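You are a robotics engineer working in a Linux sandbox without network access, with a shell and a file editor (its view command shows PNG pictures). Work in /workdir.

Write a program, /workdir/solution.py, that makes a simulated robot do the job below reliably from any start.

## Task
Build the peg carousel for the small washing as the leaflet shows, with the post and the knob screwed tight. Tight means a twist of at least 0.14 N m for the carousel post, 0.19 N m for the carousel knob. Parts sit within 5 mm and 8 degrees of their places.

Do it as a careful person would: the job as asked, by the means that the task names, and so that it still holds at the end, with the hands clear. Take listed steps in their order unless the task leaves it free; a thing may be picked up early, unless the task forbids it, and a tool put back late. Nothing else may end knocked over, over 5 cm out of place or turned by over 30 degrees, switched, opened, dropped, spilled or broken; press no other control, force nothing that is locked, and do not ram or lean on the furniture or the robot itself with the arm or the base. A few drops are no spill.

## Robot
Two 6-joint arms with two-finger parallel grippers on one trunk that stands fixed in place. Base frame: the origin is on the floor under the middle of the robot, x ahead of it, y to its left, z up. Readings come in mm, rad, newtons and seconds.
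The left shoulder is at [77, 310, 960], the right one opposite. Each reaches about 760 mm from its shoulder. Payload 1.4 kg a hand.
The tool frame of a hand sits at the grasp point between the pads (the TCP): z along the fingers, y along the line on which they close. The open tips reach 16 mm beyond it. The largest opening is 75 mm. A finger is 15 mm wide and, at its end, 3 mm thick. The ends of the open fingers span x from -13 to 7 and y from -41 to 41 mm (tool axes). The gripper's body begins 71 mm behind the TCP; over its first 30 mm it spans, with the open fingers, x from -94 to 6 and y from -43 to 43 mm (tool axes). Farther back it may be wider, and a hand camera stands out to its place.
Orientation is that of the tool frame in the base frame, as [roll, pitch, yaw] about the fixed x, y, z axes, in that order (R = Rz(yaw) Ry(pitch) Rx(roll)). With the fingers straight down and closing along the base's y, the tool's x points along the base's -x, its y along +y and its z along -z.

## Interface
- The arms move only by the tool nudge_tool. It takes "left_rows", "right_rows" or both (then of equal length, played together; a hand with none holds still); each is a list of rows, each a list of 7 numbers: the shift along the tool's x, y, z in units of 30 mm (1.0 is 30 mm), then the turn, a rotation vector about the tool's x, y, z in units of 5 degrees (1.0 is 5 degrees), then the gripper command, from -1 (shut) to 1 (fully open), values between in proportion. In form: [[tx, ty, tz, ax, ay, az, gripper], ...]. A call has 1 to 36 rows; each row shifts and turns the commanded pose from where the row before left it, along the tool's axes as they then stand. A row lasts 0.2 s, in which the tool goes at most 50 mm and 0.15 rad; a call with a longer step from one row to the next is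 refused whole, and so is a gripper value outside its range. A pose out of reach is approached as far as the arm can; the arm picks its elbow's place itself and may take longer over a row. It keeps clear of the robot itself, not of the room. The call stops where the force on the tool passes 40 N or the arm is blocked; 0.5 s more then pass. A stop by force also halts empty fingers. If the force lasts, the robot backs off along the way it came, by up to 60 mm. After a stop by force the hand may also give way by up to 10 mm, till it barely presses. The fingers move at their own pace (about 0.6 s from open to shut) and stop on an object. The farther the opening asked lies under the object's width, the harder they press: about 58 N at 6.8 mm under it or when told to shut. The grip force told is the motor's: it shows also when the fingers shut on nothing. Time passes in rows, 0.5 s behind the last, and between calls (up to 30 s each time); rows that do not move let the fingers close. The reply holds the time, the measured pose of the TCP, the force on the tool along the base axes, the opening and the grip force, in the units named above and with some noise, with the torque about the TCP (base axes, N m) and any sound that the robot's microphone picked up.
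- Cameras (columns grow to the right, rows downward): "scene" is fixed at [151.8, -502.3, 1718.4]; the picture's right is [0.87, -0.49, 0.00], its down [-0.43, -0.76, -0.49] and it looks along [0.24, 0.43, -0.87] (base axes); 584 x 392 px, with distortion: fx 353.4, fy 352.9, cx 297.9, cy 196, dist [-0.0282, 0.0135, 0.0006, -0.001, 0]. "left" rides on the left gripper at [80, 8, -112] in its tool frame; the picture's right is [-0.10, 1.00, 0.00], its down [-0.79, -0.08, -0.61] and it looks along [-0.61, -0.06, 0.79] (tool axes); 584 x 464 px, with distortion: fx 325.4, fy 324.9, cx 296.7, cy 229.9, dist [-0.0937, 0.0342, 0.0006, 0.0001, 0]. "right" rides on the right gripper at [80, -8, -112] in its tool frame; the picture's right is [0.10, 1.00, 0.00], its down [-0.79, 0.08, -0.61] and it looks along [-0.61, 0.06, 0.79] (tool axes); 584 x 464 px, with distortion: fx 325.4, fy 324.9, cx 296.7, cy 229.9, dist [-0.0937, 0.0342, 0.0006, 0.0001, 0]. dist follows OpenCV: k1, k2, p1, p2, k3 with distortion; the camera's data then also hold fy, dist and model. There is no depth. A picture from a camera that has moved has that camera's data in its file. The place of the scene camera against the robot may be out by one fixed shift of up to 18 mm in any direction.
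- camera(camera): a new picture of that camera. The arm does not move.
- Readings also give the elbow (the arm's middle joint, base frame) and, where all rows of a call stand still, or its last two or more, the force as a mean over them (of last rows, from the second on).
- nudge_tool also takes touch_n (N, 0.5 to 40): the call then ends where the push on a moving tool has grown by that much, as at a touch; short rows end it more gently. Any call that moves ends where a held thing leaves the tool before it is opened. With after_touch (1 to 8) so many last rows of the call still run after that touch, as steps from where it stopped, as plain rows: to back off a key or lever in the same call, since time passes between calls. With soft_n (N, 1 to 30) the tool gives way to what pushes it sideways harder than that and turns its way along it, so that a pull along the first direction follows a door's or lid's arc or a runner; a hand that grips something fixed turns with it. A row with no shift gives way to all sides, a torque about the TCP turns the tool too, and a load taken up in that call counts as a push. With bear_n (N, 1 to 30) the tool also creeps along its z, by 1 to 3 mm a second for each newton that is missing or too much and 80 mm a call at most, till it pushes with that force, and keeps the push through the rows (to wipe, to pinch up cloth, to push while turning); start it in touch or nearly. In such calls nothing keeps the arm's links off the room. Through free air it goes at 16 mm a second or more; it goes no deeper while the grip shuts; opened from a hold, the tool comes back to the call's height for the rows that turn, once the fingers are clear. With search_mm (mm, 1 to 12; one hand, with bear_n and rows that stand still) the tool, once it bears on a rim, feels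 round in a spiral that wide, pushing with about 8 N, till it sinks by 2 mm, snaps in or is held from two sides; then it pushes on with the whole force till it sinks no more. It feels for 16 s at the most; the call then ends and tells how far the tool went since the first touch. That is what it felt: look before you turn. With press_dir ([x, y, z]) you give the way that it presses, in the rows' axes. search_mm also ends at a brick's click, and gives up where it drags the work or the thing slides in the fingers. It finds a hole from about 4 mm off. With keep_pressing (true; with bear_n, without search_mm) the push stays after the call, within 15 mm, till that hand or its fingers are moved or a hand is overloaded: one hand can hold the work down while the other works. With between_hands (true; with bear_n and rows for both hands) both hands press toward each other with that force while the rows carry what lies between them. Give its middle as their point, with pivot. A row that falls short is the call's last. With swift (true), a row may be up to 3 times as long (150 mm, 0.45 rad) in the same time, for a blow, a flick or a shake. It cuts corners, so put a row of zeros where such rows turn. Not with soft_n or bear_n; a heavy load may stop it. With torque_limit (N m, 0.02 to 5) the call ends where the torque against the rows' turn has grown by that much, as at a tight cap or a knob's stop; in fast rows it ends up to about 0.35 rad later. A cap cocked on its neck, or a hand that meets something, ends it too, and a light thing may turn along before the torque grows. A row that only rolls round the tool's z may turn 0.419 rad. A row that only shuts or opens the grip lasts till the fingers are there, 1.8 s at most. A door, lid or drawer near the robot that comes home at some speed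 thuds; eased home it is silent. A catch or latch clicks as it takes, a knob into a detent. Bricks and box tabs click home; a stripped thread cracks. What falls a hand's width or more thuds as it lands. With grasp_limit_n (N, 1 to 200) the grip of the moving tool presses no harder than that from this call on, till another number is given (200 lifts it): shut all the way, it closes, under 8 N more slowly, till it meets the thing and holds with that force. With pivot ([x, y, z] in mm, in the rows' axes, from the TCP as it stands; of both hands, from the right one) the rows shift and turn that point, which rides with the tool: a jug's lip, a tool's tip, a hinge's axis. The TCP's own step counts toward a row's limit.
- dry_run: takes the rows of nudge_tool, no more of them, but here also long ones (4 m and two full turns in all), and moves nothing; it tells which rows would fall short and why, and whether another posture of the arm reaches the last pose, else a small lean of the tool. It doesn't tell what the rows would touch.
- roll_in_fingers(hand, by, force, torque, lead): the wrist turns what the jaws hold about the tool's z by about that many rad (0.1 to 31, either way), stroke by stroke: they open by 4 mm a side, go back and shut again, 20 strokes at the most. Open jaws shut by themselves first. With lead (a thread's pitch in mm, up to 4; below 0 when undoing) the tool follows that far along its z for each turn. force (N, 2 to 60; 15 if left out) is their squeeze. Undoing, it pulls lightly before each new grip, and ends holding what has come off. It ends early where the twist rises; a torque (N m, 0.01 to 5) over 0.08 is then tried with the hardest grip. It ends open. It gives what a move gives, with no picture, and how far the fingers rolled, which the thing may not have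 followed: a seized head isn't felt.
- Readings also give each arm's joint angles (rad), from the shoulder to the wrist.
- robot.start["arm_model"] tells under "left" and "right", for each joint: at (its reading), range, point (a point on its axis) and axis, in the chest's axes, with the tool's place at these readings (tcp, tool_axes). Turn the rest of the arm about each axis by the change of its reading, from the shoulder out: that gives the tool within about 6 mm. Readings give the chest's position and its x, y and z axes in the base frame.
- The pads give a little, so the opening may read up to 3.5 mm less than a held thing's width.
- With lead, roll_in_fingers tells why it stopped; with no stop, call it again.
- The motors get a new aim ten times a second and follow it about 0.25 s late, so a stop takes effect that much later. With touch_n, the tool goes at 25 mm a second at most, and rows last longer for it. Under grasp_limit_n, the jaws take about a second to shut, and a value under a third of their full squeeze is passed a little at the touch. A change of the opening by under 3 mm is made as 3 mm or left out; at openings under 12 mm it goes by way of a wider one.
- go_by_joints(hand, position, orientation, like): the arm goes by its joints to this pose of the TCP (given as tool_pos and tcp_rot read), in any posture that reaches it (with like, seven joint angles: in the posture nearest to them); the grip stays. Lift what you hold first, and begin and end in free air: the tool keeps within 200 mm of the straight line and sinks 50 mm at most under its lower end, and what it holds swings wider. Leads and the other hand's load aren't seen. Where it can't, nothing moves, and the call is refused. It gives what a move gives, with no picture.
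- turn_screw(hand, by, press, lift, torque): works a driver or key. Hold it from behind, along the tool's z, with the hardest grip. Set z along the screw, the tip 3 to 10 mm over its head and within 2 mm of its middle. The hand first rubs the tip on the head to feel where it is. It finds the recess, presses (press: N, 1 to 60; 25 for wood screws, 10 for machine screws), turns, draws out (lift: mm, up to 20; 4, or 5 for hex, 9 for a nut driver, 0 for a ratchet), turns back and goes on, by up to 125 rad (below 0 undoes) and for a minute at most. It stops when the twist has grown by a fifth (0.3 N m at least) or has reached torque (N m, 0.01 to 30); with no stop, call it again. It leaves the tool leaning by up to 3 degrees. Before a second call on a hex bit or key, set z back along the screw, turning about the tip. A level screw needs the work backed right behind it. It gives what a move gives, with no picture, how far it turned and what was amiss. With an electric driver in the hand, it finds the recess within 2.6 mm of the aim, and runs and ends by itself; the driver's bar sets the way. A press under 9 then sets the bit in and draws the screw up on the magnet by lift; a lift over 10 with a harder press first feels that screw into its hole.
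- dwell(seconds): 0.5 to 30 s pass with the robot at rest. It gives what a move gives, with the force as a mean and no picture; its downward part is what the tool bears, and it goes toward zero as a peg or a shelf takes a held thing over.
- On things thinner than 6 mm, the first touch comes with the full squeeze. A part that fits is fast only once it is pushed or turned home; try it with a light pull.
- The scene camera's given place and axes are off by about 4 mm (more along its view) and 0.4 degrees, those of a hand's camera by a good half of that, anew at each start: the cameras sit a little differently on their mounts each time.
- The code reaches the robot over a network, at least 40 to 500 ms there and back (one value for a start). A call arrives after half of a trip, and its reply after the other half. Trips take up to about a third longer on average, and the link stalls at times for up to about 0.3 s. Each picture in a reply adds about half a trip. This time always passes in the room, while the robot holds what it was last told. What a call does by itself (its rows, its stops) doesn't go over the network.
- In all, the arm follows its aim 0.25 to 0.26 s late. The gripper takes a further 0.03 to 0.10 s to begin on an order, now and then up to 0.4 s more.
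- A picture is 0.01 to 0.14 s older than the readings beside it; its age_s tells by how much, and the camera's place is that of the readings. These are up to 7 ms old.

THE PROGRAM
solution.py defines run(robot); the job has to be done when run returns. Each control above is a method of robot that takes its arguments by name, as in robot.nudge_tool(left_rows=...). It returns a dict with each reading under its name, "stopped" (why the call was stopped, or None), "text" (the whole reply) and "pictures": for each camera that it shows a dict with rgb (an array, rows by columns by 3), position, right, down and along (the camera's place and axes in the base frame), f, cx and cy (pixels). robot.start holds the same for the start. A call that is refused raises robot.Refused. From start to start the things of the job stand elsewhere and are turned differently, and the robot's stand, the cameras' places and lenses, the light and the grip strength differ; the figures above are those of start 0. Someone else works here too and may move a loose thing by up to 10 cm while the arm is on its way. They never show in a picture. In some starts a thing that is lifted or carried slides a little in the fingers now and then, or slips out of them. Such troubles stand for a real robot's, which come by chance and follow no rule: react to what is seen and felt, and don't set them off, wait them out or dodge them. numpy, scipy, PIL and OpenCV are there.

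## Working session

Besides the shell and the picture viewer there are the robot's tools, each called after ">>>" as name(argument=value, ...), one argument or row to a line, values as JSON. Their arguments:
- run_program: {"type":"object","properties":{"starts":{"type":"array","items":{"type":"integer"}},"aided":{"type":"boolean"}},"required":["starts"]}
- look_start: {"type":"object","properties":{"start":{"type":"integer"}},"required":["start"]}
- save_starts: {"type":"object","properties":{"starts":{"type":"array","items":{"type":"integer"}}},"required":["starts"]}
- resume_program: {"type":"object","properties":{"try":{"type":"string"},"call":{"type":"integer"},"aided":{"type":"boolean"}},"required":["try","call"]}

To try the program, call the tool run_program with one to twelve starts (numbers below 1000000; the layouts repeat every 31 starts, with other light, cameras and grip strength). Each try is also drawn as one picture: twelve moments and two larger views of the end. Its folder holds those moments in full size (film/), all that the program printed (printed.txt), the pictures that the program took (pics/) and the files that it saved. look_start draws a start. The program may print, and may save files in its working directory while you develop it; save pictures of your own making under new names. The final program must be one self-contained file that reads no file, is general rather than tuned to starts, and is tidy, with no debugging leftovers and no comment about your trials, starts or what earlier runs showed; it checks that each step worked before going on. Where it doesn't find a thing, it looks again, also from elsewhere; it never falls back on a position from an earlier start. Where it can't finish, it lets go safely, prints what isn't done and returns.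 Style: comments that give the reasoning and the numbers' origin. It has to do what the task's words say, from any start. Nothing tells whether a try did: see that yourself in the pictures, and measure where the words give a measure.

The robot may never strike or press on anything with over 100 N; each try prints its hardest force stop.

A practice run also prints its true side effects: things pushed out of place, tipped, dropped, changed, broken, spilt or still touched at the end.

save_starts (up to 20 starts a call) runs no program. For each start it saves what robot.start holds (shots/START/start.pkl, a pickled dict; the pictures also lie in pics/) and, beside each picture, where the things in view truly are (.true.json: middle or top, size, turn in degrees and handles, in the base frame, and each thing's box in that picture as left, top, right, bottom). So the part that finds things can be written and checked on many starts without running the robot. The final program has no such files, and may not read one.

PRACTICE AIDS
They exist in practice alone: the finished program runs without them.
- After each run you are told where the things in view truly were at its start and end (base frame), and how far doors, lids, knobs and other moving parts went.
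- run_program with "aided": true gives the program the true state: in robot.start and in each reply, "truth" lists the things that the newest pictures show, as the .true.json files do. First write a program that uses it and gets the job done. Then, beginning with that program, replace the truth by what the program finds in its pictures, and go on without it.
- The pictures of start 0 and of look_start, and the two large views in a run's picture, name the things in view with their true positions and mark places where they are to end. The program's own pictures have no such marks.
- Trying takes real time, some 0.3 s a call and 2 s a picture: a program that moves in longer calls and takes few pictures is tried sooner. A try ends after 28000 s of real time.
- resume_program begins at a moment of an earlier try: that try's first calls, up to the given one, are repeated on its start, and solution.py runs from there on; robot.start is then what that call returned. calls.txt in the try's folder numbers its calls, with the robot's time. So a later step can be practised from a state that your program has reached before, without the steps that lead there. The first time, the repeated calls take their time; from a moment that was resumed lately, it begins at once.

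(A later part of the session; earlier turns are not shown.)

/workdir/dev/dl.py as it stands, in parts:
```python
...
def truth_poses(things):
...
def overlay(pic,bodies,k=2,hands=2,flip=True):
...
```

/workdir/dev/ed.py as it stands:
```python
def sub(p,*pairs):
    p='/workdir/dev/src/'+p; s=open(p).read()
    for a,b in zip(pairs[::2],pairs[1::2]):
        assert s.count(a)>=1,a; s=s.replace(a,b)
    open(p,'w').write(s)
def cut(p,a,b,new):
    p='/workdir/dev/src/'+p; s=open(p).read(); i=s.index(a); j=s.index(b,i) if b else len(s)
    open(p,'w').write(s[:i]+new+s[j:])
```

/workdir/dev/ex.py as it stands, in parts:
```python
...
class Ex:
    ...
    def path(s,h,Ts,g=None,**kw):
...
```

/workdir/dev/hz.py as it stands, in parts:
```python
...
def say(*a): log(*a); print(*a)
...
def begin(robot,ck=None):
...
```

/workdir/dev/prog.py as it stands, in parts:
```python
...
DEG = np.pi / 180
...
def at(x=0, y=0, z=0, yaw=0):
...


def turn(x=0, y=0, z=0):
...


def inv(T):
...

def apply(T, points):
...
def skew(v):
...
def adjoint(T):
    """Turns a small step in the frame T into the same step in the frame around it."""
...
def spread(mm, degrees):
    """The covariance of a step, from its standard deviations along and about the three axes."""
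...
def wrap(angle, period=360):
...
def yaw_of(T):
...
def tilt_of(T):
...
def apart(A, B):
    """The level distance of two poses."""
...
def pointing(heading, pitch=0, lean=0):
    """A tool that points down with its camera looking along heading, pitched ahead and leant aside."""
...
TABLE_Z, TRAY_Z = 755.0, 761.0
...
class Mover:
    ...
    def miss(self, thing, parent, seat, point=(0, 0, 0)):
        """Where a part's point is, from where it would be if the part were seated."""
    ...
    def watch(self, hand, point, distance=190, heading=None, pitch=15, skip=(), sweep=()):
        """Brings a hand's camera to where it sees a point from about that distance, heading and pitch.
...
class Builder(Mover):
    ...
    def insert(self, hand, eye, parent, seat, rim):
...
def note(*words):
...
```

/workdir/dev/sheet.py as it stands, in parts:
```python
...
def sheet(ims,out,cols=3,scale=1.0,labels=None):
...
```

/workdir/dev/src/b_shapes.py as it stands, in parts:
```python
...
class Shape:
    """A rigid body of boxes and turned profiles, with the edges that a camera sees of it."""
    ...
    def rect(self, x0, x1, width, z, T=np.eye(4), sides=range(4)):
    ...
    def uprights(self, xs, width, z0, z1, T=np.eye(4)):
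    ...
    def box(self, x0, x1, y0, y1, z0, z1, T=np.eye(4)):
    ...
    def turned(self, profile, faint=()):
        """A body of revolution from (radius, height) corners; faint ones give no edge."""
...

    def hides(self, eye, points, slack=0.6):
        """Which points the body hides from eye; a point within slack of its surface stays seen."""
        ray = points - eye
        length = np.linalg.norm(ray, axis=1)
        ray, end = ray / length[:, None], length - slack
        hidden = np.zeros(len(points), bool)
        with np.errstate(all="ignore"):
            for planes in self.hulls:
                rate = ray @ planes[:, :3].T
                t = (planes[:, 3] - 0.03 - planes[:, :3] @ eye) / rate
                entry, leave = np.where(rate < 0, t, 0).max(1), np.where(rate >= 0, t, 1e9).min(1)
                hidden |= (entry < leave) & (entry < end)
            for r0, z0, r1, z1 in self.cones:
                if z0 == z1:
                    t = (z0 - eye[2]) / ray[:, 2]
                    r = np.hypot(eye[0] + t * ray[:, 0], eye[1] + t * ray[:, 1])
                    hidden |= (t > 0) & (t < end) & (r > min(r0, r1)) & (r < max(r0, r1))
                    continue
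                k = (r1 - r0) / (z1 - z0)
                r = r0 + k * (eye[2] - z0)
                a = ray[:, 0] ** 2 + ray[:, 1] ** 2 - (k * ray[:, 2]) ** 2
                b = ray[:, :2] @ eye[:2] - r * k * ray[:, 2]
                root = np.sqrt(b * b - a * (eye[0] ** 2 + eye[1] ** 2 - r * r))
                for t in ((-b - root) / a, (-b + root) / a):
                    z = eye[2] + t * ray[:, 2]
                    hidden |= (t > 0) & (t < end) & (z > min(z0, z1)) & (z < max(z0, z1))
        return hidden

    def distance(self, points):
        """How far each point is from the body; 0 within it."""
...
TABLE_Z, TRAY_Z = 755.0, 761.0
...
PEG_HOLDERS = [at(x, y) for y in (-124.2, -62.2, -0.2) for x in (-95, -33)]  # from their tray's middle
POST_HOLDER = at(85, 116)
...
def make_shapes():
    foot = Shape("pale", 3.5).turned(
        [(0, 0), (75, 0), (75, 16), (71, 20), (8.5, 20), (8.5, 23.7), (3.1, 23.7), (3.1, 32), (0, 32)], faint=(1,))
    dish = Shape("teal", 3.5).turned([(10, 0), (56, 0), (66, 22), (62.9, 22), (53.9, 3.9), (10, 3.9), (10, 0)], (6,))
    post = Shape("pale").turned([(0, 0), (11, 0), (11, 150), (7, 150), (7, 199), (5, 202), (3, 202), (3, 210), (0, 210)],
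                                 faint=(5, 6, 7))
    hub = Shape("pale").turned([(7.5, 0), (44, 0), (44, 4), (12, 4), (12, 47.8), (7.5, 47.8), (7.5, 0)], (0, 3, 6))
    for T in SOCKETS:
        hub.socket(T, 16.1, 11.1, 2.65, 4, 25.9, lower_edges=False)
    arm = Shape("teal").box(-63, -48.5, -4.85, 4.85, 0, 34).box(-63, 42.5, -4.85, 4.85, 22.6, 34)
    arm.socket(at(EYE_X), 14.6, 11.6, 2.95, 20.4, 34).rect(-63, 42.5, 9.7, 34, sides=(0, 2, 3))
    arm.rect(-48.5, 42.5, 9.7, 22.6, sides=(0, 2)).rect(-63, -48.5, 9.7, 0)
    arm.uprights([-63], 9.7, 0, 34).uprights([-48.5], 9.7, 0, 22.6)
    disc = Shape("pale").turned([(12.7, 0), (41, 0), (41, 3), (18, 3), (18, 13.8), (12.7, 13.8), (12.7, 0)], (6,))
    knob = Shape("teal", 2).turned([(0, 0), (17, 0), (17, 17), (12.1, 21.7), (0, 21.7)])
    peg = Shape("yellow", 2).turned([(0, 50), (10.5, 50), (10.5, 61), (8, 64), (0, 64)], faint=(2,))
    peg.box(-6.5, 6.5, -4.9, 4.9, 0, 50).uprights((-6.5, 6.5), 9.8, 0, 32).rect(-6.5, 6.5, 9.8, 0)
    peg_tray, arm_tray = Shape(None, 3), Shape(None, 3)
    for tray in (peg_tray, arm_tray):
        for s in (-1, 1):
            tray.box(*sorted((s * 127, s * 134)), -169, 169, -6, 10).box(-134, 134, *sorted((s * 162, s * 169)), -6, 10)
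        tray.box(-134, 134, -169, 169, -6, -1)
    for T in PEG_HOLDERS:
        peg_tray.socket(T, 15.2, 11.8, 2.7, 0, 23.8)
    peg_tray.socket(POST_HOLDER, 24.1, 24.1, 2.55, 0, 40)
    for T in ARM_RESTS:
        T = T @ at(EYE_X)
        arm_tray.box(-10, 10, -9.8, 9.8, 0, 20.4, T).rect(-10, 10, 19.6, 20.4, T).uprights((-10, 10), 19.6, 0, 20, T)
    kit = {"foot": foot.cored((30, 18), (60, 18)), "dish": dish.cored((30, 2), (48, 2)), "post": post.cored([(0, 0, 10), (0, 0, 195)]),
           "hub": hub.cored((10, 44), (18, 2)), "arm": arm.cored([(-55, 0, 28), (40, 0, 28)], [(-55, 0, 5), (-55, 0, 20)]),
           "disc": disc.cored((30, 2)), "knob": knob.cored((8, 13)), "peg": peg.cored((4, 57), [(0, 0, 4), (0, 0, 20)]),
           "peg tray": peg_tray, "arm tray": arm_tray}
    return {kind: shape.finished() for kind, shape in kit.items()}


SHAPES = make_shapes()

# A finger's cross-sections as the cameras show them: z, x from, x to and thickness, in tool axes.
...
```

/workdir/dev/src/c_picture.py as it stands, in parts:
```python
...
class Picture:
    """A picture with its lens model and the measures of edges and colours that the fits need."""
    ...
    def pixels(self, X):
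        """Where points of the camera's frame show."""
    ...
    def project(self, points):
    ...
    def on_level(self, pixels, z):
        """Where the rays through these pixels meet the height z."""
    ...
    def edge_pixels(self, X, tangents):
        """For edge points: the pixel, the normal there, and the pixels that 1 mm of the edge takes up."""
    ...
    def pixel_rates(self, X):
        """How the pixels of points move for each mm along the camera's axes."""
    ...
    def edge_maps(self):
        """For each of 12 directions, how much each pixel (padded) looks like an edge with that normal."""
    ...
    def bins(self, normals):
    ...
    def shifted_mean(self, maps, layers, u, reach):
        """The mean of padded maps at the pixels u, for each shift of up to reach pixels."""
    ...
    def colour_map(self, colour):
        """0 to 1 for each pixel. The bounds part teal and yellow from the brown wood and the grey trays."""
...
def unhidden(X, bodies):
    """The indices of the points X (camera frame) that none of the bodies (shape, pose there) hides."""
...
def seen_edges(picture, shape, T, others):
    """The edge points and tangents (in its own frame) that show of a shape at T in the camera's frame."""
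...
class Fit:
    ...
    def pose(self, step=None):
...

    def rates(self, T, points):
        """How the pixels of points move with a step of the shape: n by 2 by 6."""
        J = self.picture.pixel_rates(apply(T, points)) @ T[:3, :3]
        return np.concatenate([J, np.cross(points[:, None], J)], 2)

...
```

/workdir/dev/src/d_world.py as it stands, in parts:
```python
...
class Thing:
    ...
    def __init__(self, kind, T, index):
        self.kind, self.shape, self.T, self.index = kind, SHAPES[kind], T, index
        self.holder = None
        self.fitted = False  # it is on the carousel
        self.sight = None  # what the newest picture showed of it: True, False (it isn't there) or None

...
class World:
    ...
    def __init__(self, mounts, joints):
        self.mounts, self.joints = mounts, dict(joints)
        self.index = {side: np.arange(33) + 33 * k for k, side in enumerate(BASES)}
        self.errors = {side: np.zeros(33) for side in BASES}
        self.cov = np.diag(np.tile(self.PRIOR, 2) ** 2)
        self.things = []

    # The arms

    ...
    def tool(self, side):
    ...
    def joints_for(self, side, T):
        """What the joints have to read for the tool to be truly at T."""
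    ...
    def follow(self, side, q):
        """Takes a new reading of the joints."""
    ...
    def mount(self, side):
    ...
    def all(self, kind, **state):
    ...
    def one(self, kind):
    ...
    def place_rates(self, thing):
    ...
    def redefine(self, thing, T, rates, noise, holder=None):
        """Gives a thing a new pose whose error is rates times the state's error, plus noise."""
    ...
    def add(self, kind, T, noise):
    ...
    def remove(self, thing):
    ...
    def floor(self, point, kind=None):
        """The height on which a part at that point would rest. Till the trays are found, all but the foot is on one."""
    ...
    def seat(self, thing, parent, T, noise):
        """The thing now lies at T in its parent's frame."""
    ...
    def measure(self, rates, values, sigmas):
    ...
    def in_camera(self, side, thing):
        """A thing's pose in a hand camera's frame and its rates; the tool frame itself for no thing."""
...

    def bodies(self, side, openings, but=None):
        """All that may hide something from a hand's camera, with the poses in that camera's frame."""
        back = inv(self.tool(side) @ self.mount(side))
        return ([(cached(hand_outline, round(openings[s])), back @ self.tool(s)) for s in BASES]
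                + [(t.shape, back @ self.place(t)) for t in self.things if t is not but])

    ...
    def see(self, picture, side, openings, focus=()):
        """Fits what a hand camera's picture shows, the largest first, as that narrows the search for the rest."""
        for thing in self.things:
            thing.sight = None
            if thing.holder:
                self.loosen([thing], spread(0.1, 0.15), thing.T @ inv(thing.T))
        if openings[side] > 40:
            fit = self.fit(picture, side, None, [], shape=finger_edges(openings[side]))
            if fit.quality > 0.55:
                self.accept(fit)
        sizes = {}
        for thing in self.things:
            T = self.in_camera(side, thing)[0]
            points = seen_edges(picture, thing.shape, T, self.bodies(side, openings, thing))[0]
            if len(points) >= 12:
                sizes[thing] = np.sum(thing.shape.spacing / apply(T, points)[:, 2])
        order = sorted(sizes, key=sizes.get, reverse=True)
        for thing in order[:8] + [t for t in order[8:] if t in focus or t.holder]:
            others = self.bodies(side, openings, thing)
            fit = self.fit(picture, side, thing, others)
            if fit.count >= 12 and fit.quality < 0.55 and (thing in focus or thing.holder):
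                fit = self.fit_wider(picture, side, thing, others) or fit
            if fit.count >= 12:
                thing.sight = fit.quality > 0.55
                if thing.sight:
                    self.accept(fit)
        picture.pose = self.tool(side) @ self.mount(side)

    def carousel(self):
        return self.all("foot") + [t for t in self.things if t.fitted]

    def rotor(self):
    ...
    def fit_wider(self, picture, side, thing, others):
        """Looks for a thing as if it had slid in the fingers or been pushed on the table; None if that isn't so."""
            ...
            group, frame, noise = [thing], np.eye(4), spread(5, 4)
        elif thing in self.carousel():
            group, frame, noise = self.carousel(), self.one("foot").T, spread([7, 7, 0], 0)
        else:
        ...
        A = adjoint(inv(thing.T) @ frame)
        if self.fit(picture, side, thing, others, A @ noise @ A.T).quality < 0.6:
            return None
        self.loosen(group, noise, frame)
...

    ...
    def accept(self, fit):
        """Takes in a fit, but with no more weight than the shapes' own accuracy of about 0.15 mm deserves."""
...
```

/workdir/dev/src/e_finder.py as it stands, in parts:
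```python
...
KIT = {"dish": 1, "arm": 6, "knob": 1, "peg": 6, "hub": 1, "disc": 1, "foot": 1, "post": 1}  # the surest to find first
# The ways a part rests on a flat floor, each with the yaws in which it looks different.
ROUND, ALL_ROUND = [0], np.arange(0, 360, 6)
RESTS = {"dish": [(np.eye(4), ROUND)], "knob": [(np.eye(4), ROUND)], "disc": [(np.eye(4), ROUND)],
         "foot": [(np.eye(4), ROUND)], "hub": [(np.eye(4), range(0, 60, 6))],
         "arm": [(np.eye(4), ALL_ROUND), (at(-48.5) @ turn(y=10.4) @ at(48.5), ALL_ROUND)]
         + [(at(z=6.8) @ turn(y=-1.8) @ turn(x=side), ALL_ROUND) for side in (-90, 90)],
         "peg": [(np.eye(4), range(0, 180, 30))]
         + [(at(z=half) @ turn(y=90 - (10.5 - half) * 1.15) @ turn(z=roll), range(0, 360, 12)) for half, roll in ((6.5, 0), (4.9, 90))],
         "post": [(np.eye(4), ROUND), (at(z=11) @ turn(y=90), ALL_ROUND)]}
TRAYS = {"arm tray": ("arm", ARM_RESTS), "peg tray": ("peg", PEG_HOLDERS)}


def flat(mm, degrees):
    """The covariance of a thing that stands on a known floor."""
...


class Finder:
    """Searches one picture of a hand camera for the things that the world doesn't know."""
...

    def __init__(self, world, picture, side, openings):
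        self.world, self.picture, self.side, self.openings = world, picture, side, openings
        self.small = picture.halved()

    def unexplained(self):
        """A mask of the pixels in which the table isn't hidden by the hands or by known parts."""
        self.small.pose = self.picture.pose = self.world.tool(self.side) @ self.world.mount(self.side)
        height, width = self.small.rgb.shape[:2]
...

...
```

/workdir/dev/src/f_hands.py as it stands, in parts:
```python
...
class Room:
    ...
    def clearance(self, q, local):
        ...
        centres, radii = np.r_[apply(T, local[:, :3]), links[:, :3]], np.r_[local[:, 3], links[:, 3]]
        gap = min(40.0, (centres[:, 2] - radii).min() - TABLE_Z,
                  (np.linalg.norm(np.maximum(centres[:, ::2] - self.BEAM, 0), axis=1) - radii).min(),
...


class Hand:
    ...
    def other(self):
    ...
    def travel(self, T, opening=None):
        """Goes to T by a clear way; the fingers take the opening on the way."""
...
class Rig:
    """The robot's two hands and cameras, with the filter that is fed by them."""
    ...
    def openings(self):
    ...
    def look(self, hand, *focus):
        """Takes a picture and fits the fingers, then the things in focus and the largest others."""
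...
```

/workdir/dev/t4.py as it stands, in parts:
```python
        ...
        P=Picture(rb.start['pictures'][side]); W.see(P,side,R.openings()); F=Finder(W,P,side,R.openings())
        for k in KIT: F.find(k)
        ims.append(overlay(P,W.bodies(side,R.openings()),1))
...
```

View /workdir/v/a.png

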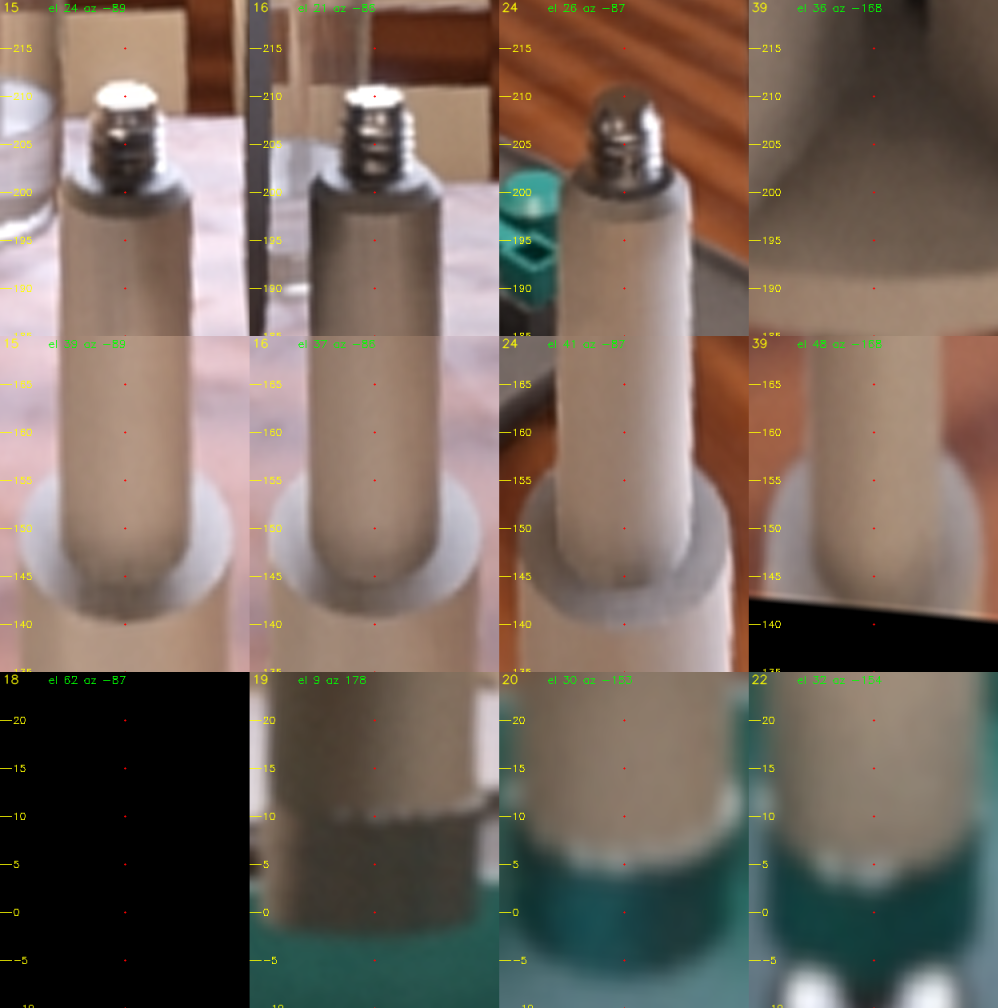

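```bash
cd /workdir/dev; cat > /tmp/e.py <<'EOF'
import sys; sys.path.insert(0,'/workdir/dev')
from ed import *
cut('b_shapes.py','    post = Shape(','    hub = Shape(','''    post = Shape("pale").turned([(0, 0), (11, 0), (11, 11.5), (11, 150), (7, 150), (7, 200.6), (5.5, 202), (3.8, 202),
                                 (3.8, 209), (3, 210), (0, 210)], faint=(4, 6, 7, 8))
''')
sub('b_shapes.py','uprights((-6.5, 6.5), 9.8, 0, 32)','uprights((-6.5, 6.5), 9.8, 0, 48)',
'''"peg tray": peg_tray, "arm tray": arm_tray}''','''"peg tray": peg_tray, "arm tray": arm_tray,
           "leaflet": Shape().box(0, 10, -250, 250, 0, 330, turn(y=15)).rect(0, 10, 500, 0)}''',
'SHAPES = make_shapes()','''SHAPES = make_shapes()
SLEEVE = Shape().box(-9, 9, -9, 9, -1, 24)  # stands for a peg's holder before the tray is found''')
cut('e_finder.py','    def unexplained',None,'''    def known(self):
        return [t for t in self.world.things if t.kind in KIT and not t.doubted]

    def unexplained(self):
        """A mask of the pixels in which the table isn't hidden by the hands or by known parts."""
        self.small.pose = self.world.tool(self.side) @ self.world.mount(self.side)
        height, width = self.small.rgb.shape[:2]
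        points = self.small.on_level(np.stack(np.meshgrid(np.arange(width), np.arange(height)), -1), TRAY_Z)
        bodies = self.world.bodies(self.side, self.openings, [t for t in self.world.things if t not in self.known()])
        mask = np.zeros(len(points), np.float32)
        mask[unhidden(apply(inv(self.small.pose), points), bodies)] = 1
        return mask.reshape(height, width)

    def guesses(self, kind):
        """The poses at which a kind's colour and edges match the picture, the best first; one for each cell and rest."""
        shape, small, reach = SHAPES[kind], self.small, self.CELL
        free = self.unexplained()
        tints = np.pad(small.colour_map(shape.colour) * free, small.PAD)[None]
        edges = small.edge_maps() * np.pad(cv2.dilate(free, np.ones((3, 3))), small.PAD)
        back, found = inv(small.pose), []
        for y, x in itertools.product(*(range(reach, n + reach, 2 * reach) for n in free.shape)):
            spot = small.on_level((x, y), TRAY_Z)[0]
            around = tints[0, y + small.PAD - 2 * reach:, x + small.PAD - 2 * reach:][:4 * reach, :4 * reach]
            if np.linalg.norm(spot - small.pose[:3, 3]) > 620 or around.sum() < 12:
                continue
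            for rest, yaws in RESTS[kind]:
                middle = apply(rest, shape.core.mean(0))
                level = self.world.floor(small.on_level((x, y), TRAY_Z + middle[2])[0], kind) + middle[2]
                spot, best = small.on_level((x, y), level)[0], (0,)
                for yaw in yaws:
                    T = back @ at(*spot, yaw) @ at(*-middle) @ rest
                    u = small.pixels(apply(T, shape.core))
                    share = small.shifted_mean(tints, np.zeros(len(u), int), u, reach)
                    if share.max() < 0.55:
                        continue
                    points, tangents = shape.own_edges(inv(T)[:3, 3], 100)
                    u, normals, _ = small.edge_pixels(apply(T, points), tangents @ T[:3, :3].T)
                    scores = small.shifted_mean(edges, small.bins(normals), u, reach) * share
                    dy, dx = np.unravel_index(scores.argmax(), scores.shape)
                    if scores[dy, dx] > best[0]:
                        place = small.on_level((x + dx - reach, y + dy - reach), level)[0]
                        place[2] = self.world.floor(place, kind) + middle[2]
                        best = (scores[dy, dx], at(*place, yaw) @ at(*-middle) @ rest)
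                found += [best] if best[0] > 0.22 else []
        return [T for _, T in sorted(found, key=lambda f: -f[0])]

    def trial(self, kind, T):
        """Adds a thing at about T and fits it. Its direction from the camera is known better than its place."""
        world, middle = self.world, SHAPES[kind].core.mean(0)
        A = adjoint(inv(T) @ at(*apply(T, middle)))
        lies = tilt_of(T) > 45
        noise = spread([100, 100, 1 if lies else 0.15], [2 * lies + 0.2] * 2 + [5 if lies else YAW_SIGMA.get(kind, 0.01)])
        thing = world.add(kind, T, A @ noise @ A.T)
        X, rates = world.in_camera(self.side, thing)
        rates = self.picture.pixel_rates(apply(X, middle)) @ X[:3, :3] @ np.c_[np.eye(3), -skew(middle)] @ rates
        world.measure(rates, np.zeros(2), 3.0)
        others = world.bodies(self.side, self.openings, [t for t in world.things if t is thing or t.doubted])
        if kind == "peg" and not lies and not world.one("peg tray"):
            others.append((SLEEVE, X))
        return thing, world.fit(self.picture, self.side, thing, others)

    def merit(self, kind, T):
        """The quality of the fit near T; 0 if too little of the thing shows or it's of another colour."""
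        thing, fit = self.trial(kind, T)
        self.world.remove(thing)
        return fit.quality * (fit.colour > 0.6 and fit.share() > 0.5)

    def taken(self, kind, T):
        """Whether a known part is in that place."""
        core = apply(T, SHAPES[kind].core)
        return any(np.mean(t.shape.distance(apply(inv(self.world.place(t)), core)) < 3) > 0.25 for t in self.known())

    def find(self, kind):
        """Adds the best new thing of a kind, again and again, as each one makes the camera's pose surer."""
        world = self.world
        while len(world.all(kind, doubted=False)) < KIT[kind]:
            guesses = [T for T in self.guesses(kind) if not self.taken(kind, T)][:6]
            merits = [self.merit(kind, T) for T in guesses]
            note("find", kind, np.array(merits))
            if max(merits, default=0) < 0.62:
                return
            thing, fit = self.trial(kind, guesses[np.argmax(merits)])
            world.accept(fit)
            if len(world.all(kind)) > KIT[kind]:
                world.remove(min(world.all(kind, doubted=True), key=lambda t: apart(t.T, thing.T)))

    def find_tray(self, name):
        """Finds a tray by the parts that stand in its places; where several poses suit them, by its own edges."""
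        world, (kind, places) = self.world, TRAYS[name]
        standing = [t for t in world.all(kind) if tilt_of(t.T) < 5]
        if world.one(name) or len(standing) < 4:
            return
        real, nominal = np.array([t.T[:2, 3] for t in standing]), np.array([T[:2, 3] for T in places])
        poses = {}
        for yaw, spot, place in itertools.product(range(0, 360, 4), real, nominal):
            gaps = cdist(real - spot, (nominal - place) @ at(yaw=yaw)[:2, :2].T)
            pairs = np.argwhere(gaps < 12)
            if len(pairs) >= 4 and pairs.tobytes() not in poses:
                a, b = real[pairs[:, 0]] @ [1, 1j], nominal[pairs[:, 1]] @ [1, 1j]
                turning = np.exp(1j * np.angle(np.vdot(b - b.mean(), a - a.mean())))
                middle = a.mean() - turning * b.mean()
                poses[pairs.tobytes()] = at(middle.real, middle.imag, TRAY_Z, np.angle(turning) / DEG), len(pairs)
        best = (0,)
        for T, count in poses.values():
            on_it = sum((np.abs(apply(inv(T), t.T[:3, 3])[:2]) < (130, 165)).all() for t in self.known())
            if kind == "peg" or sum(abs(wrap(yaw_of(t.T) - yaw_of(T))) < 20 for t in standing) >= 4:
                tray = self.add_tray(name, T, standing[0])
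                fit = world.fit(self.picture, self.side, tray, world.bodies(self.side, self.openings, [tray]))
                world.remove(tray)
                note("tray", name, T[:2, 3], yaw_of(T), count, on_it, fit.quality)
                best = max(best, (fit.quality + 0.1 * (count + on_it), fit.quality, T), key=lambda b: b[0])
        if best[0] and best[1] > 0.3:
            tray = self.add_tray(name, best[2], standing[0])
            for thing, place in itertools.product(standing if kind == "peg" else (), places):
                if apart(thing.T, tray.T @ place) < 8:
                    world.seat(thing, tray, place, spread([0.6, 0.6, 0.1], [1.5, 1.5, 3]))
            world.see(self.picture, self.side, self.openings, [tray])

    def add_tray(self, name, T, beside):
        tray = self.world.add(name, T, np.zeros((6, 6)))
        self.world.seat(tray, beside, inv(beside.T) @ T, np.zeros((6, 6)))
        rates = np.diag([1.0, 1, 0, 0, 0, 0]) @ self.world.place_rates(tray)  # it shares the part's level error only
        self.world.redefine(tray, T, rates, spread([2.5, 2.5, 0.1], [0.05, 0.05, 1.5]))
        return tray

    def find_post(self):
        """The post is too plain for the search in cells, so it is tried in its holder first."""
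        tray = self.world.one("peg tray")
        if tray and not self.world.one("post"):
            post = self.world.add("post", tray.T @ POST_HOLDER, np.zeros((6, 6)))
            self.world.seat(post, tray, POST_HOLDER, spread([1, 1, 0.1], [1.2, 1.2, 0.01]))
            self.world.see(self.picture, self.side, self.openings, [post])
            post.doubted = not post.sight

    def find_all(self):
        for kind in KIT:
            if kind == "post":
                for name in TRAYS:
                    self.find_tray(name)
                self.find_post()
            if kind != "post" or self.world.one("post"):
                self.find(kind)
''')
cut('e_finder.py','def flat','class Finder','')
sub('e_finder.py','''ARM_RESTS), "peg tray": ("peg", PEG_HOLDERS)}
''','''ARM_RESTS), "peg tray": ("peg", PEG_HOLDERS)}
YAW_SIGMA = {"arm": 5, "hub": 5, "peg": 20}  # the other parts are round
''')
sub('b_shapes.py','''    def hides(self''','''    def own_edges(self, eye, most):
        """About so many of the edge points and tangents that the body itself doesn't hide from eye."""
        points, tangents = self.edges(eye)
        shown = np.flatnonzero(~self.hides(eye, points))
        shown = shown[::1 + len(shown) // most]
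        return points[shown], tangents[shown]

    def hides(self''')
sub('c_picture.py','''    def rates(self, T, points):''','''    def share(self):
        """How much of the shape is in the picture and not hidden by others."""
        return self.count / len(self.shape.own_edges(inv(self.pose())[:3, 3], 10000)[0])

    def rates(self, T, points):''')
sub('d_world.py','''        self.sight = None ''','''        self.doubted = False  # it is no longer where T says; it stays an obstacle there till it is found again
        self.sight = None ''',
'openings, but=None):','openings, but=()):','for t in self.things if t is not but])','for t in self.things if t not in but and t.kind != "leaflet"])',
'openings, thing)','openings, [thing])')
cut('d_world.py','        sizes = {}\n','    def carousel','''        sizes = {}
        for thing in self.things:
            T = self.in_camera(side, thing)[0]
            points = seen_edges(picture, thing.shape, T, self.bodies(side, openings, [thing]))[0]
            if len(points) >= 12 and thing.kind != "leaflet":
                sizes[thing] = np.sum(thing.shape.spacing / apply(T, points)[:, 2])
        order = sorted(sizes, key=sizes.get, reverse=True)
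        for thing in order[:8] + [t for t in order[8:] if t in focus or t.holder]:
            others = self.bodies(side, openings, [thing])
            fit = self.fit(picture, side, thing, others)
            if fit.count >= 12 and not fit.good() and (thing in focus or thing.holder):
                fit = self.fit_wider(picture, side, thing, others) or fit
            if fit.count >= 12:
                thing.sight = fit.good()
                if thing.sight:
                    self.accept(fit)
                if thing.shape.colour and thing not in self.carousel()[1:] and not thing.holder and fit.share() > 0.5:
                    thing.doubted = not thing.sight and (thing.doubted or min(fit.quality, fit.colour) < 0.33)
        picture.pose = self.tool(side) @ self.mount(side)

''')
sub('d_world.py','''        elif thing in self.carousel():
''','''        elif thing.fitted and thing.kind == "post":  # its two long edges would match any others
            return None
        elif thing in self.carousel():
''',
'''        if self.fit(picture, side, thing, others, A @ noise @ A.T).quality < 0.6:
            return None''','''        if not self.fit(picture, side, thing, others, A @ noise @ A.T).good(0.6):
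            return None''')
sub('c_picture.py','''    def share(self):''','''    def good(self, least=0.52):
        """Shade can take the colour from pale parts, but not from teal or yellow ones."""
        return self.quality > least and (self.colour > 0.3 or self.shape.colour == "pale")

    def share(self):''')
EOF
python3 /tmp/e.py; python3 build.py; sed -i 's/for k in KIT: F.find(k)/F.find_all()/' t4.py; python3 t4.py 1 9 2 | cut -c1-150
```

```text
    find dish []
    find arm [0.94 0.87 0.93 0.85 0.74 0.75]
    find arm [0.93 0.84 0.72 0.93 0.7  0.74]
    find arm [0.75 0.77 0.6  0.86 0.77 0.78]
    find arm [0.68 0.74 0.6  0.87 0.76 0.77]
    find arm [0.76 0.77 0.81 0.72 0.7  0.56]
    find arm [0.68 0.71 0.61 0.55 0.66 0.78]
    find knob [0.89]
    find peg []
    find hub [0.23 0.25 0.2  0.2  0.24 0.21]
    find disc [0.25 0.24 0.25 0.24]
    find foot []
    find dish [0.7 0.7 0.7 0.7]
    find peg [0.   0.68 0.72 0.64 0.41 0.37]
    find peg [0.   0.68 0.65 0.4  0.37 0.38]
    find peg [0.   0.62 0.4  0.38 0.69 0.69]
    find peg [0.   0.65 0.4  0.38 0.37 0.3 ]
    find peg [0.   0.4  0.38]
    find hub [0.87 0.26 0.3  0.27 0.23 0.15]
    find disc [0.79 0.8  0.18 0.26 0.22 0.18]
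    find foot [0.87 0.51]
    tray peg tray [249.51  62.25] 90.61546748920645 4 4 0.7394738041076999
    tray peg tray [375.28 -64.41] -89.38453251079355 4 7 0.7348634220501918
9 15s arm:3 arm:4 arm:9 arm:11 arm(88):18!T arm(10):13!T knob dish:5 peg:5 peg:7 peg:3 peg:3 hub:3 disc:1 foot:15 peg tray post
    find dish []
    find arm [0.88 0.93 0.93 0.87 0.8  0.61]
    find arm [0.86 0.96 0.82 0.93 0.81 0.83]
    find arm [0.8  0.93 0.83 0.93 0.66 0.6 ]
    find arm [0.92 0.78 0.66 0.66 0.55 0.72]
    find arm [0.68 0.75 0.93 0.66 0.54 0.72]
    find arm [0.69 0.64 0.65 0.74 0.   0.  ]
    find knob []
    find peg []
    find hub [0.15 0.22]
    find disc [0.21 0.3  0.21]
    find foot []
    tray arm tray [480.76 512.94] -95.17097604307466 4 5 0.8751646113949726
    tray arm tray [436.92 516.91] -95.15400098905121 5 6 0.8710523434983222
    tray arm tray [393.16 520.88] -95.10892290777801 4 6 0.6672406418837844
    tray arm tray [349.34 524.8 ] -95.10892290777801 4 5 0.38675283114926573
    tray arm tray [436.99 516.97] -95.10892290777801 4 6 0.8701389997615384
    tray arm tray [436.94 516.91] -95.17097604307466 4 6 0.8709426829292061
    find dish [0.72 0.72]
    find knob []
    find peg [0.61 0.57 0.91 0.85 0.88 0.37]
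    find peg [0.85 0.84 0.88 0.38 0.41 0.41]
    find peg [0.86 0.84 0.39 0.38 0.48 0.52]
    find peg [0.84 0.47 0.5  0.39 0.  ]
    find peg []
    find hub [0.88 0.26 0.22 0.25 0.23 0.26]
    find disc [0.77 0.77 0.33 0.24 0.11 0.29]
    find foot [0.9 0.9 0.9]
    tray peg tray [307.64  80.73] 99.0666459056016 4 4 0.675108487367197
    tray peg tray [450.66 -26.07] -80.9333540943984 4 7 0.4306613847342518
    find post [0.   0.25 0.25 0.31 0.39 0.26]
2 15s arm:10 arm:8 arm:6 arm:15 arm:12 arm(90):22 arm tray dish:0 peg:3 peg:4 peg:4 peg:14 hub:5 disc:3 foot:5 peg tray post
```

```bash
cd /workdir/dev; cat > /tmp/e.py <<'EOF'
import sys; sys.path.insert(0,'/workdir/dev')
from ed import *
cut('e_finder.py','ROUND, ALL_ROUND','TRAYS','''ROUND, HALVES = [0], (range(0, 180, 6), range(180, 360, 6))
RESTS = {kind: [(np.eye(4), ROUND)] for kind in ("dish", "knob", "disc", "foot")}
RESTS["hub"] = [(np.eye(4), range(0, 60, 6))]
# An arm lies with its eye on a rest, with its eye on the floor, or on either side.
RESTS["arm"] = list(itertools.product([np.eye(4), at(-48.5) @ turn(y=10.4) @ at(48.5)]
                                      + [at(z=6.8) @ turn(y=-1.8) @ turn(x=side) for side in (-90, 90)], HALVES))
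RESTS["peg"] = [(np.eye(4), range(0, 180, 30))] + [
    (at(z=half) @ turn(y=90 - (10.5 - half) * 1.15) @ turn(z=roll), range(0, 360, 12)) for half, roll in ((6.5, 0), (4.9, 90))]
RESTS["post"] = [(np.eye(4), ROUND)] + [(at(z=11) @ turn(y=90), yaws) for yaws in HALVES]
''')
cut('e_finder.py','    def merit','    def find_tray','''    def merit(self, kind, T):
        """The quality of the fit near T; 0 if too little of the thing shows or it's of another colour."""
        thing, fit = self.trial(kind, T)
        self.world.remove(thing)
        return fit.quality * (fit.colour > 0.6), fit.share()

    def find(self, kind):
        """Adds new things of a kind one by one, as each makes the camera's pose surer for the next."""
        world, shape = self.world, SHAPES[kind]

        def meets(T, other, P):
            return np.mean(other.distance(apply(inv(P) @ T, shape.core)) < 4) > 0.25

        while len(world.all(kind, doubted=False)) < KIT[kind]:
            guesses = [T for T in self.guesses(kind) if not any(meets(T, t.shape, world.place(t)) for t in self.known())]
            for _ in range(5):
                if not guesses:
                    return
                # All guesses that lie along the best one's line of sight compete for the same pixels.
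                seen = [self.picture.project(apply(T, shape.core)) for T in guesses]
                bound = 7 * self.picture.focal[0] / np.linalg.norm(guesses[0][:3, 3] - self.small.pose[:3, 3])
                rival = [np.mean(cdist(u, seen[0]).min(1) < bound) > 0.5 for u in seen]
                tried = [(*self.merit(kind, T), T) for T in list(itertools.compress(guesses, rival))[:10]]
                note("find", kind, " ".join("%.2f/%.1f/%.0f" % (m, s, tilt_of(T)) for m, s, T in tried))
                merit, share, T = max(tried, key=lambda t: t[0] * (t[1] > 0.4))
                if merit > 0.62 and share > self.least_share:
                    break
                guesses = [T for T, same in zip(guesses, rival) if not same]
            else:
                return
            thing, fit = self.trial(kind, T)
            world.accept(fit)
            if len(world.all(kind)) > KIT[kind]:
                world.remove(min(world.all(kind, doubted=True), key=lambda t: apart(t.T, thing.T)))

''')
sub('e_finder.py','side, openings):\n        self.world, self.picture, self.side, self.openings = world, picture, side, openings\n','side, openings, least_share):\n        self.world, self.picture, self.side, self.openings = world, picture, side, openings\n        self.least_share = least_share  # of a thing has to show; where much is hidden, a wrong pose may fit as well\n',
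'self.small.pose = self.world.tool','self.small.pose = self.picture.pose = self.world.tool',
'''        poses = {}
''','''        poses = {}
''')
sub('f_hands.py','''.min() - TABLE_Z,''','''.min() - self.world.charted,''')
sub('d_world.py','''        self.things = []
''','''        self.things = []
        self.charted = TABLE_Z + 225  # below this height there may be things not yet found; the post is the tallest
''')
EOF
python3 /tmp/e.py
cat > src/h_job.py <<'EOF'


# ----------------------------------------------------------------------------------- the job

class Builder(Mover):
    """The steps of the leaflet."""
    # Spots that cover the table as far as the hands reach, the nearer ones first.
    SPOTS = {"left": [(400, 490), (540, 490), (480, 220), (400, 620), (400, 360), (580, 330), (540, 640), (360, 200)],
             "right": [(380, -110), (520, -110), (450, 60), (380, -240), (540, -240), (360, 20), (560, 20)]}

    def missing(self):
        counts = {**KIT, **dict.fromkeys(TRAYS, 1)}
        return [kind for kind, count in counts.items() if len(self.world.all(kind, doubted=False)) < count]

    def scan(self, hand, spot, distance, least_share, **view):
        self.watch(hand, np.array([*spot[:2], TRAY_Z + 15]), distance, **view)
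        picture = self.rig.look(hand, *self.world.things)
        Finder(self.world, picture, hand.side, self.rig.openings(), least_share).find_all()

    def survey(self):
        for k in range(5):
            for side, hand in self.hands.items():
                self.scan(hand, self.SPOTS[side][k], 330, 0.8, pitch=0, heading=0)
                note("missing", self.missing())
                if k==2: self.park(hand)

    def park(self, hand):
        """Takes a hand out of the other's way, to its own side."""
        s = 1 if hand.side == "left" else -1
        T = pose(pointing(s * 20, 15)[:3, :3], (270, s * 400, 1020))
        if apart(hand.tool(), T) > 40:
            hand.travel(T, 75)


def note(*words):
    pass
EOF
python3 build.py
cat >> hz.py <<'EOF'
RAW=[]
_shoot=Rig.shoot
def record():
    def shoot(s,hand):
        d=s.robot.camera(camera=hand.side)["pictures"][hand.side]; picture=Picture(d)
        s.world.follow(hand.side, joints_for(hand.side, picture.given @ inv(s.world.mounts[hand.side])))
        RAW.append((hand.side,dict(d),dict(s.world.joints),s.openings())); pickle.dump((RB[0].start,RAW),open('raw.pkl','wb'))
        return picture
    Rig.shoot=shoot
def listing(W):
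    TP=truth_poses(RB[0].truth or []); out=[]
    for th in W.things:
        c=apply(W.place(th),(th.shape.low+th.shape.high)/2); m=[(np.linalg.norm(c-t['centre']),t) for k,T,t in TP if k==th.kind]
        n=th.kind+('?' if th.doubted else '')+('' if tilt_of(th.T)<3 else '(%.0f)'%tilt_of(th.T))
        if m: d,tt=min(m,key=lambda x:x[0]); out.append('%s:%.0f%s'%(n,d,'' if abs(tt['tilt']-tilt_of(th.T))<5 else '!T'))
        else: out.append(n)
    return ' '.join(out)
EOF
cat > ../solution.py <<'EOF'
import sys; sys.path.insert(0,'/workdir/dev')
from hz import *
def run(robot):
    record(); M=Builder(begin(robot)); W=M.world
    try: M.survey()
    except Exception: say(traceback.format_exc()[-400:])
    say(listing(W))
EOF
```

```text
(no output)
```

>>> run_program(
  starts=[1,2],
  aided=true,
)

```text
start 1: the program ran to its end; ended at 69 s after 24 calls; force stops 0; side effects: none; picture: runs/027_start1/film.png
truly, at the start (base frame, mm): carousel foot middle [477.0, 139.0, 771.0], turned 113.0 degrees; drip dish middle [537.0, -134.0, 772.0], turned -96.0 degrees; carousel hub middle [330.0, -222.0, 785.0], turned -96.0 degrees; carousel arm middle [304.0, 440.0, 778.0], turned -91.0 degrees; hanging peg middle [322.0, -58.0, 793.0], turned -96.0 degrees; carousel arm middle [348.0, 439.0, 778.0], turned -91.0 degrees; hanging peg middle [315.0, -119.0, 793.0], turned -96.0 degrees; carousel arm middle [406.0, 537.0, 768.0], turned 0.0 degrees; hanging peg middle [383.0, -64.0, 793.0], turned -96.0 degrees; carousel arm middle [442.0, 487.0, 769.0], turned -92.0 degrees; hanging peg middle [377.0, -125.0, 793.0], turned -96.0 degrees; carousel arm middle [480.0, 436.0, 778.0], turned -91.0 degrees; hanging peg middle [445.0, -70.0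, 793.0], turned -96.0 degrees; carousel arm middle [524.0, 436.0, 778.0], turned -91.0 degrees; hanging peg middle [439.0, -132.0, 793.0], turned -96.0 degrees; clamp disc middle [445.0, -234.0, 768.0], turned -96.0 degrees
truly, at the end (base frame, mm): carousel foot middle [477.0, 139.0, 771.0], turned 113.0 degrees; drip dish middle [537.0, -134.0, 772.0], turned -96.0 degrees; carousel hub middle [330.0, -222.0, 785.0], turned -96.0 degrees; carousel arm middle [304.0, 440.0, 778.0], turned -91.0 degrees; hanging peg middle [322.0, -58.0, 793.0], turned -96.0 degrees; carousel arm middle [348.0, 439.0, 778.0], turned -91.0 degrees; hanging peg middle [315.0, -119.0, 793.0], turned -96.0 degrees; carousel arm middle [406.0, 537.0, 768.0], turned 0.0 degrees; hanging peg middle [383.0, -64.0, 793.0], turned -96.0 degrees; carousel arm middle [442.0, 487.0, 769.0], turned -92.0 degrees; hanging peg middle [377.0, -125.0, 793.0], turned -96.0 degrees; carousel arm middle [480.0, 436.0, 778.0], turned -91.0 degrees; hanging peg middle [445.0, -70.0, 793.0], turned -96.0 degrees; carousel arm middle [524.0, 436.0, 778.0], turned -91.0 degrees; hanging peg middle [439.0, -132.0, 793.0], turned -96.0 degrees; clamp disc middle [445.0, -234.0, 768.0], turned -96.0 degrees
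arm:7 arm:3 arm:4 arm(10):6 arm:7 knob foot:11 arm tray dish:16 hub:17 disc:17 arm(90):5

start 2: the program ran to its end; ended at 57 s after 24 calls; force stops 0; side effects: none; picture: runs/027_start2/film.png
truly, at the start (base frame, mm): carousel foot middle [453.0, 264.0, 771.0], turned 155.0 degrees; drip dish middle [540.0, 2.0, 772.0], turned -89.0 degrees; carousel hub middle [345.0, -109.0, 785.0], turned -89.0 degrees; carousel arm middle [305.0, 527.0, 778.0], turned -93.0 degrees; hanging peg middle [317.0, 53.0, 793.0], turned -89.0 degrees; carousel arm middle [349.0, 525.0, 778.0], turned -93.0 degrees; hanging peg middle [318.0, -9.0, 793.0], turned -89.0 degrees; carousel arm middle [393.0, 523.0, 778.0], turned -93.0 degrees; hanging peg middle [379.0, 54.0, 793.0], turned -89.0 degrees; carousel arm middle [437.0, 521.0, 778.0], turned -93.0 degrees; hanging peg middle [380.0, -8.0, 793.0], turned -89.0 degrees; carousel arm middle [492.0, 529.0, 768.0], turned -173.0 degrees; hanging peg middle [441.0, 55.0, 793.0], turned -89.0 degrees; carousel arm middle [524.0, 517.0, 778.0], turned -93.0 degrees; hanging peg middle [441.0, 16.0, 793.0], turned -73.0 degrees; clamp disc middle [460.0, -107.0, 768.0], turned -89.0 degrees
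truly, at the end (base frame, mm): carousel foot middle [453.0, 264.0, 771.0], turned 155.0 degrees; drip dish middle [540.0, 2.0, 772.0], turned -89.0 degrees; carousel hub middle [345.0, -109.0, 785.0], turned -89.0 degrees; carousel arm middle [305.0, 527.0, 778.0], turned -93.0 degrees; hanging peg middle [317.0, 53.0, 793.0], turned -89.0 degrees; carousel arm middle [349.0, 525.0, 778.0], turned -93.0 degrees; hanging peg middle [318.0, -9.0, 793.0], turned -89.0 degrees; carousel arm middle [393.0, 523.0, 778.0], turned -93.0 degrees; hanging peg middle [379.0, 54.0, 793.0], turned -89.0 degrees; carousel arm middle [437.0, 521.0, 778.0], turned -93.0 degrees; hanging peg middle [380.0, -8.0, 793.0], turned -89.0 degrees; carousel arm middle [492.0, 529.0, 768.0], turned -173.0 degrees; hanging peg middle [441.0, 55.0, 793.0], turned -89.0 degrees; carousel arm middle [524.0, 517.0, 778.0], turned -93.0 degrees; hanging peg middle [441.0, 16.0, 793.0], turned -73.0 degrees; clamp disc middle [460.0, -107.0, 768.0], turned -89.0 degrees
arm:3 arm:3 arm:3 arm(10):13!T arm:4 knob foot:3 arm tray dish:4 hub:3 disc:4 peg(85):36!T
```

```bash
cd /workdir/dev; cat > t5.py <<'EOF'
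"""replay the survey offline: t5.py verbose npics run..."""
from hz import *
import hz,glob,sys
class FakeRobot:
    def __init__(s,st): s.start=st; s.truth=st['truth']
V=int(sys.argv[1]); N=int(sys.argv[2]); prog.note=(lambda *a: print('   ',*a)) if V else (lambda *a:0)
for d in sorted(sum([glob.glob('/workdir/runs/'+r) for r in sys.argv[3:]],[])):
    st,raw=pickle.load(open(d+'/raw.pkl','rb')); rb=FakeRobot(st); R=Rig(rb); W=R.world; t=time.time(); ims=[]; miss=[]
    for side,data,joints,op in raw[:N]:
        for s in BASES: W.follow(s,joints[s])
        P=Picture(data); W.see(P,side,op,W.things)
        if V: print(side,' '.join(FITS)[:150])
        Finder(W,P,side,op,0.8).find_all(); ims.append(overlay(P,W.bodies(side,op),1))
        miss.append(sum(max(0,n-len(W.all(k,doubted=False))) for k,n in {**KIT,'arm tray':1,'peg tray':1}.items()))
    hz.RB[0]=rb; print(d.split('/')[-1],'%.0fs'%(time.time()-t),miss,listing(W)); hz.RB[0]=None
sheet(ims,'/workdir/v/a.png',2 if len(ims)<5 else 3,0.75)
EOF
python3 t5.py 1 6 027_start2 | cut -c1-170
```

```text
left fing 0.92/2.1
    find arm 0.91/1.0/10 0.95/1.0/0 0.78/1.0/90 0.60/1.0/90 0.68/1.0/90 0.68/1.0/0 0.65/1.0/10 0.64/1.0/90 0.68/1.0/90 0.67/1.0/0
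    find arm 0.82/1.0/10 0.91/1.0/0 0.74/0.9/90 0.64/1.0/0 0.71/0.9/90 0.61/1.0/10 0.62/1.0/90 0.57/1.0/10 0.59/1.0/90 0.64/1.0/0
    find arm 0.79/1.0/10 0.93/1.0/0 0.65/1.0/90 0.65/1.0/90 0.63/1.0/10 0.61/1.0/0 0.59/1.0/10 0.65/1.0/90 0.62/1.0/0 0.54/1.0/90
    find arm 0.61/1.0/90 0.83/1.0/10 0.73/1.0/90 0.68/1.0/0 0.58/1.0/90 0.60/1.0/90 0.68/1.0/10 0.62/1.0/90 0.68/1.0/0 0.65/1.0/10
    find arm 0.81/1.0/10 0.72/1.0/90 0.89/1.0/0 0.64/1.0/90 0.67/1.0/10 0.64/1.0/90 0.68/1.0/10 0.53/1.0/90 0.68/0.9/0 0.53/1.0/90
    find arm 0.60/0.7/10 0.54/0.9/0 0.78/0.6/90 0.50/0.7/10 0.90/0.6/90 0.67/0.7/90 0.80/0.7/90 0.50/0.9/0
    find knob 0.92/0.8/0
    find hub 0.30/1.0/0
    find hub 0.15/1.0/0
    find disc 0.29/1.0/0
    find disc 0.21/1.0/0
    find disc 0.18/1.0/0
    find foot 0.89/1.0/0
    tray arm tray [439.62 519.66] -94.74819818313006 4 6 0.791239763564114
right fing 0.95/4.2 foot 0.90/14.9
    find dish 0.72/0.9/0
    find peg 0.61/1.0/85 0.92/0.7/0 0.54/0.9/84 0.92/0.7/0 0.53/1.0/84
    find peg 0.87/0.6/0 0.51/1.0/85 0.42/1.0/84
    find peg 0.87/0.6/0 0.36/1.0/85 0.40/1.0/84
    find peg 0.88/0.7/0
    find peg 0.47/1.0/84 0.48/1.0/85
    find hub 0.84/1.0/0
    find disc 0.76/1.0/0
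left fing 0.92/0.0 foot 0.89/5.9 arm 0.94/1.0 arm 0.22/0.2 arm 0.85/4.2 arm 0.85/4.2 arm t 0.73/0.1 knob 0.82/0.2
    find arm 0.68/0.6/90 0.62/0.7/0 0.74/0.5/90 0.62/0.7/10 0.52/0.8/0 0.68/0.6/10 0.63/0.6/90 0.60/0.7/90 0.71/0.5/10 0.51/0.8/90
right fing 0.94/0.1 dish 0.83/3.4 disc 0.87/0.8 foot 0.88/0.4
    find peg 0.91/0.6/0 0.37/0.9/85 0.31/1.0/84
    find peg 0.77/0.6/0 0.41/1.0/85 0.00/1.0/84
    find peg 0.44/1.0/85 0.85/0.6/0 0.49/1.0/84 0.24/1.0/85 0.31/1.0/84
    find peg 0.31/0.9/84 0.33/0.9/85 0.75/0.3/0
left fing 0.80/0.0 foot 0.85/1.9 dish 0.76/3.0 disc 0.80/0.3 arm 0.89/1.6 arm t 0.77/0.7 arm 0.91/0.3 arm 0.51/0.6 arm 0.81/15.6 arm 0.81/15.6 knob 0.84/0.
    find arm 0.52/0.8/10 0.69/0.7/90 0.71/0.7/90 0.74/0.5/90 0.45/0.9/0 0.81/0.6/90 0.48/0.9/0 0.61/0.6/10
    find peg 0.90/0.6/0 0.36/0.8/84 0.38/0.8/85
    find peg 0.90/0.6/0 0.42/1.0/85 0.48/0.9/84
    find peg 0.81/0.6/0 0.33/1.0/85 0.35/1.0/84
    find peg 0.00/0.8/85 0.00/0.8/84 0.90/0.6/0
right fing 0.82/0.0 dish 0.83/3.3 foot 0.90/1.2 disc 0.80/0.2 arm t 0.77/1.1 arm 0.83/0.0 arm 0.78/0.2 arm 0.80/0.0 arm 0.61/0.1 knob 0.89/0.0
    find peg 0.84/0.6/0 0.38/1.0/84 0.35/1.0/85 0.38/1.0/84 0.35/1.0/85
    find peg 0.83/0.6/0 0.83/0.6/0 0.38/0.9/85 0.37/0.9/84 0.35/0.8/85 0.38/0.9/84
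    find peg 0.52/1.0/84 0.43/1.0/85 0.84/0.5/0 0.34/1.0/84 0.36/1.0/85
027_start2 14s [12, 9, 9, 9, 9, 9] arm:2 arm:2 arm:2 arm(10):20!T arm:3 knob foot:1 arm tray dish:4 hub:4 disc:5
```

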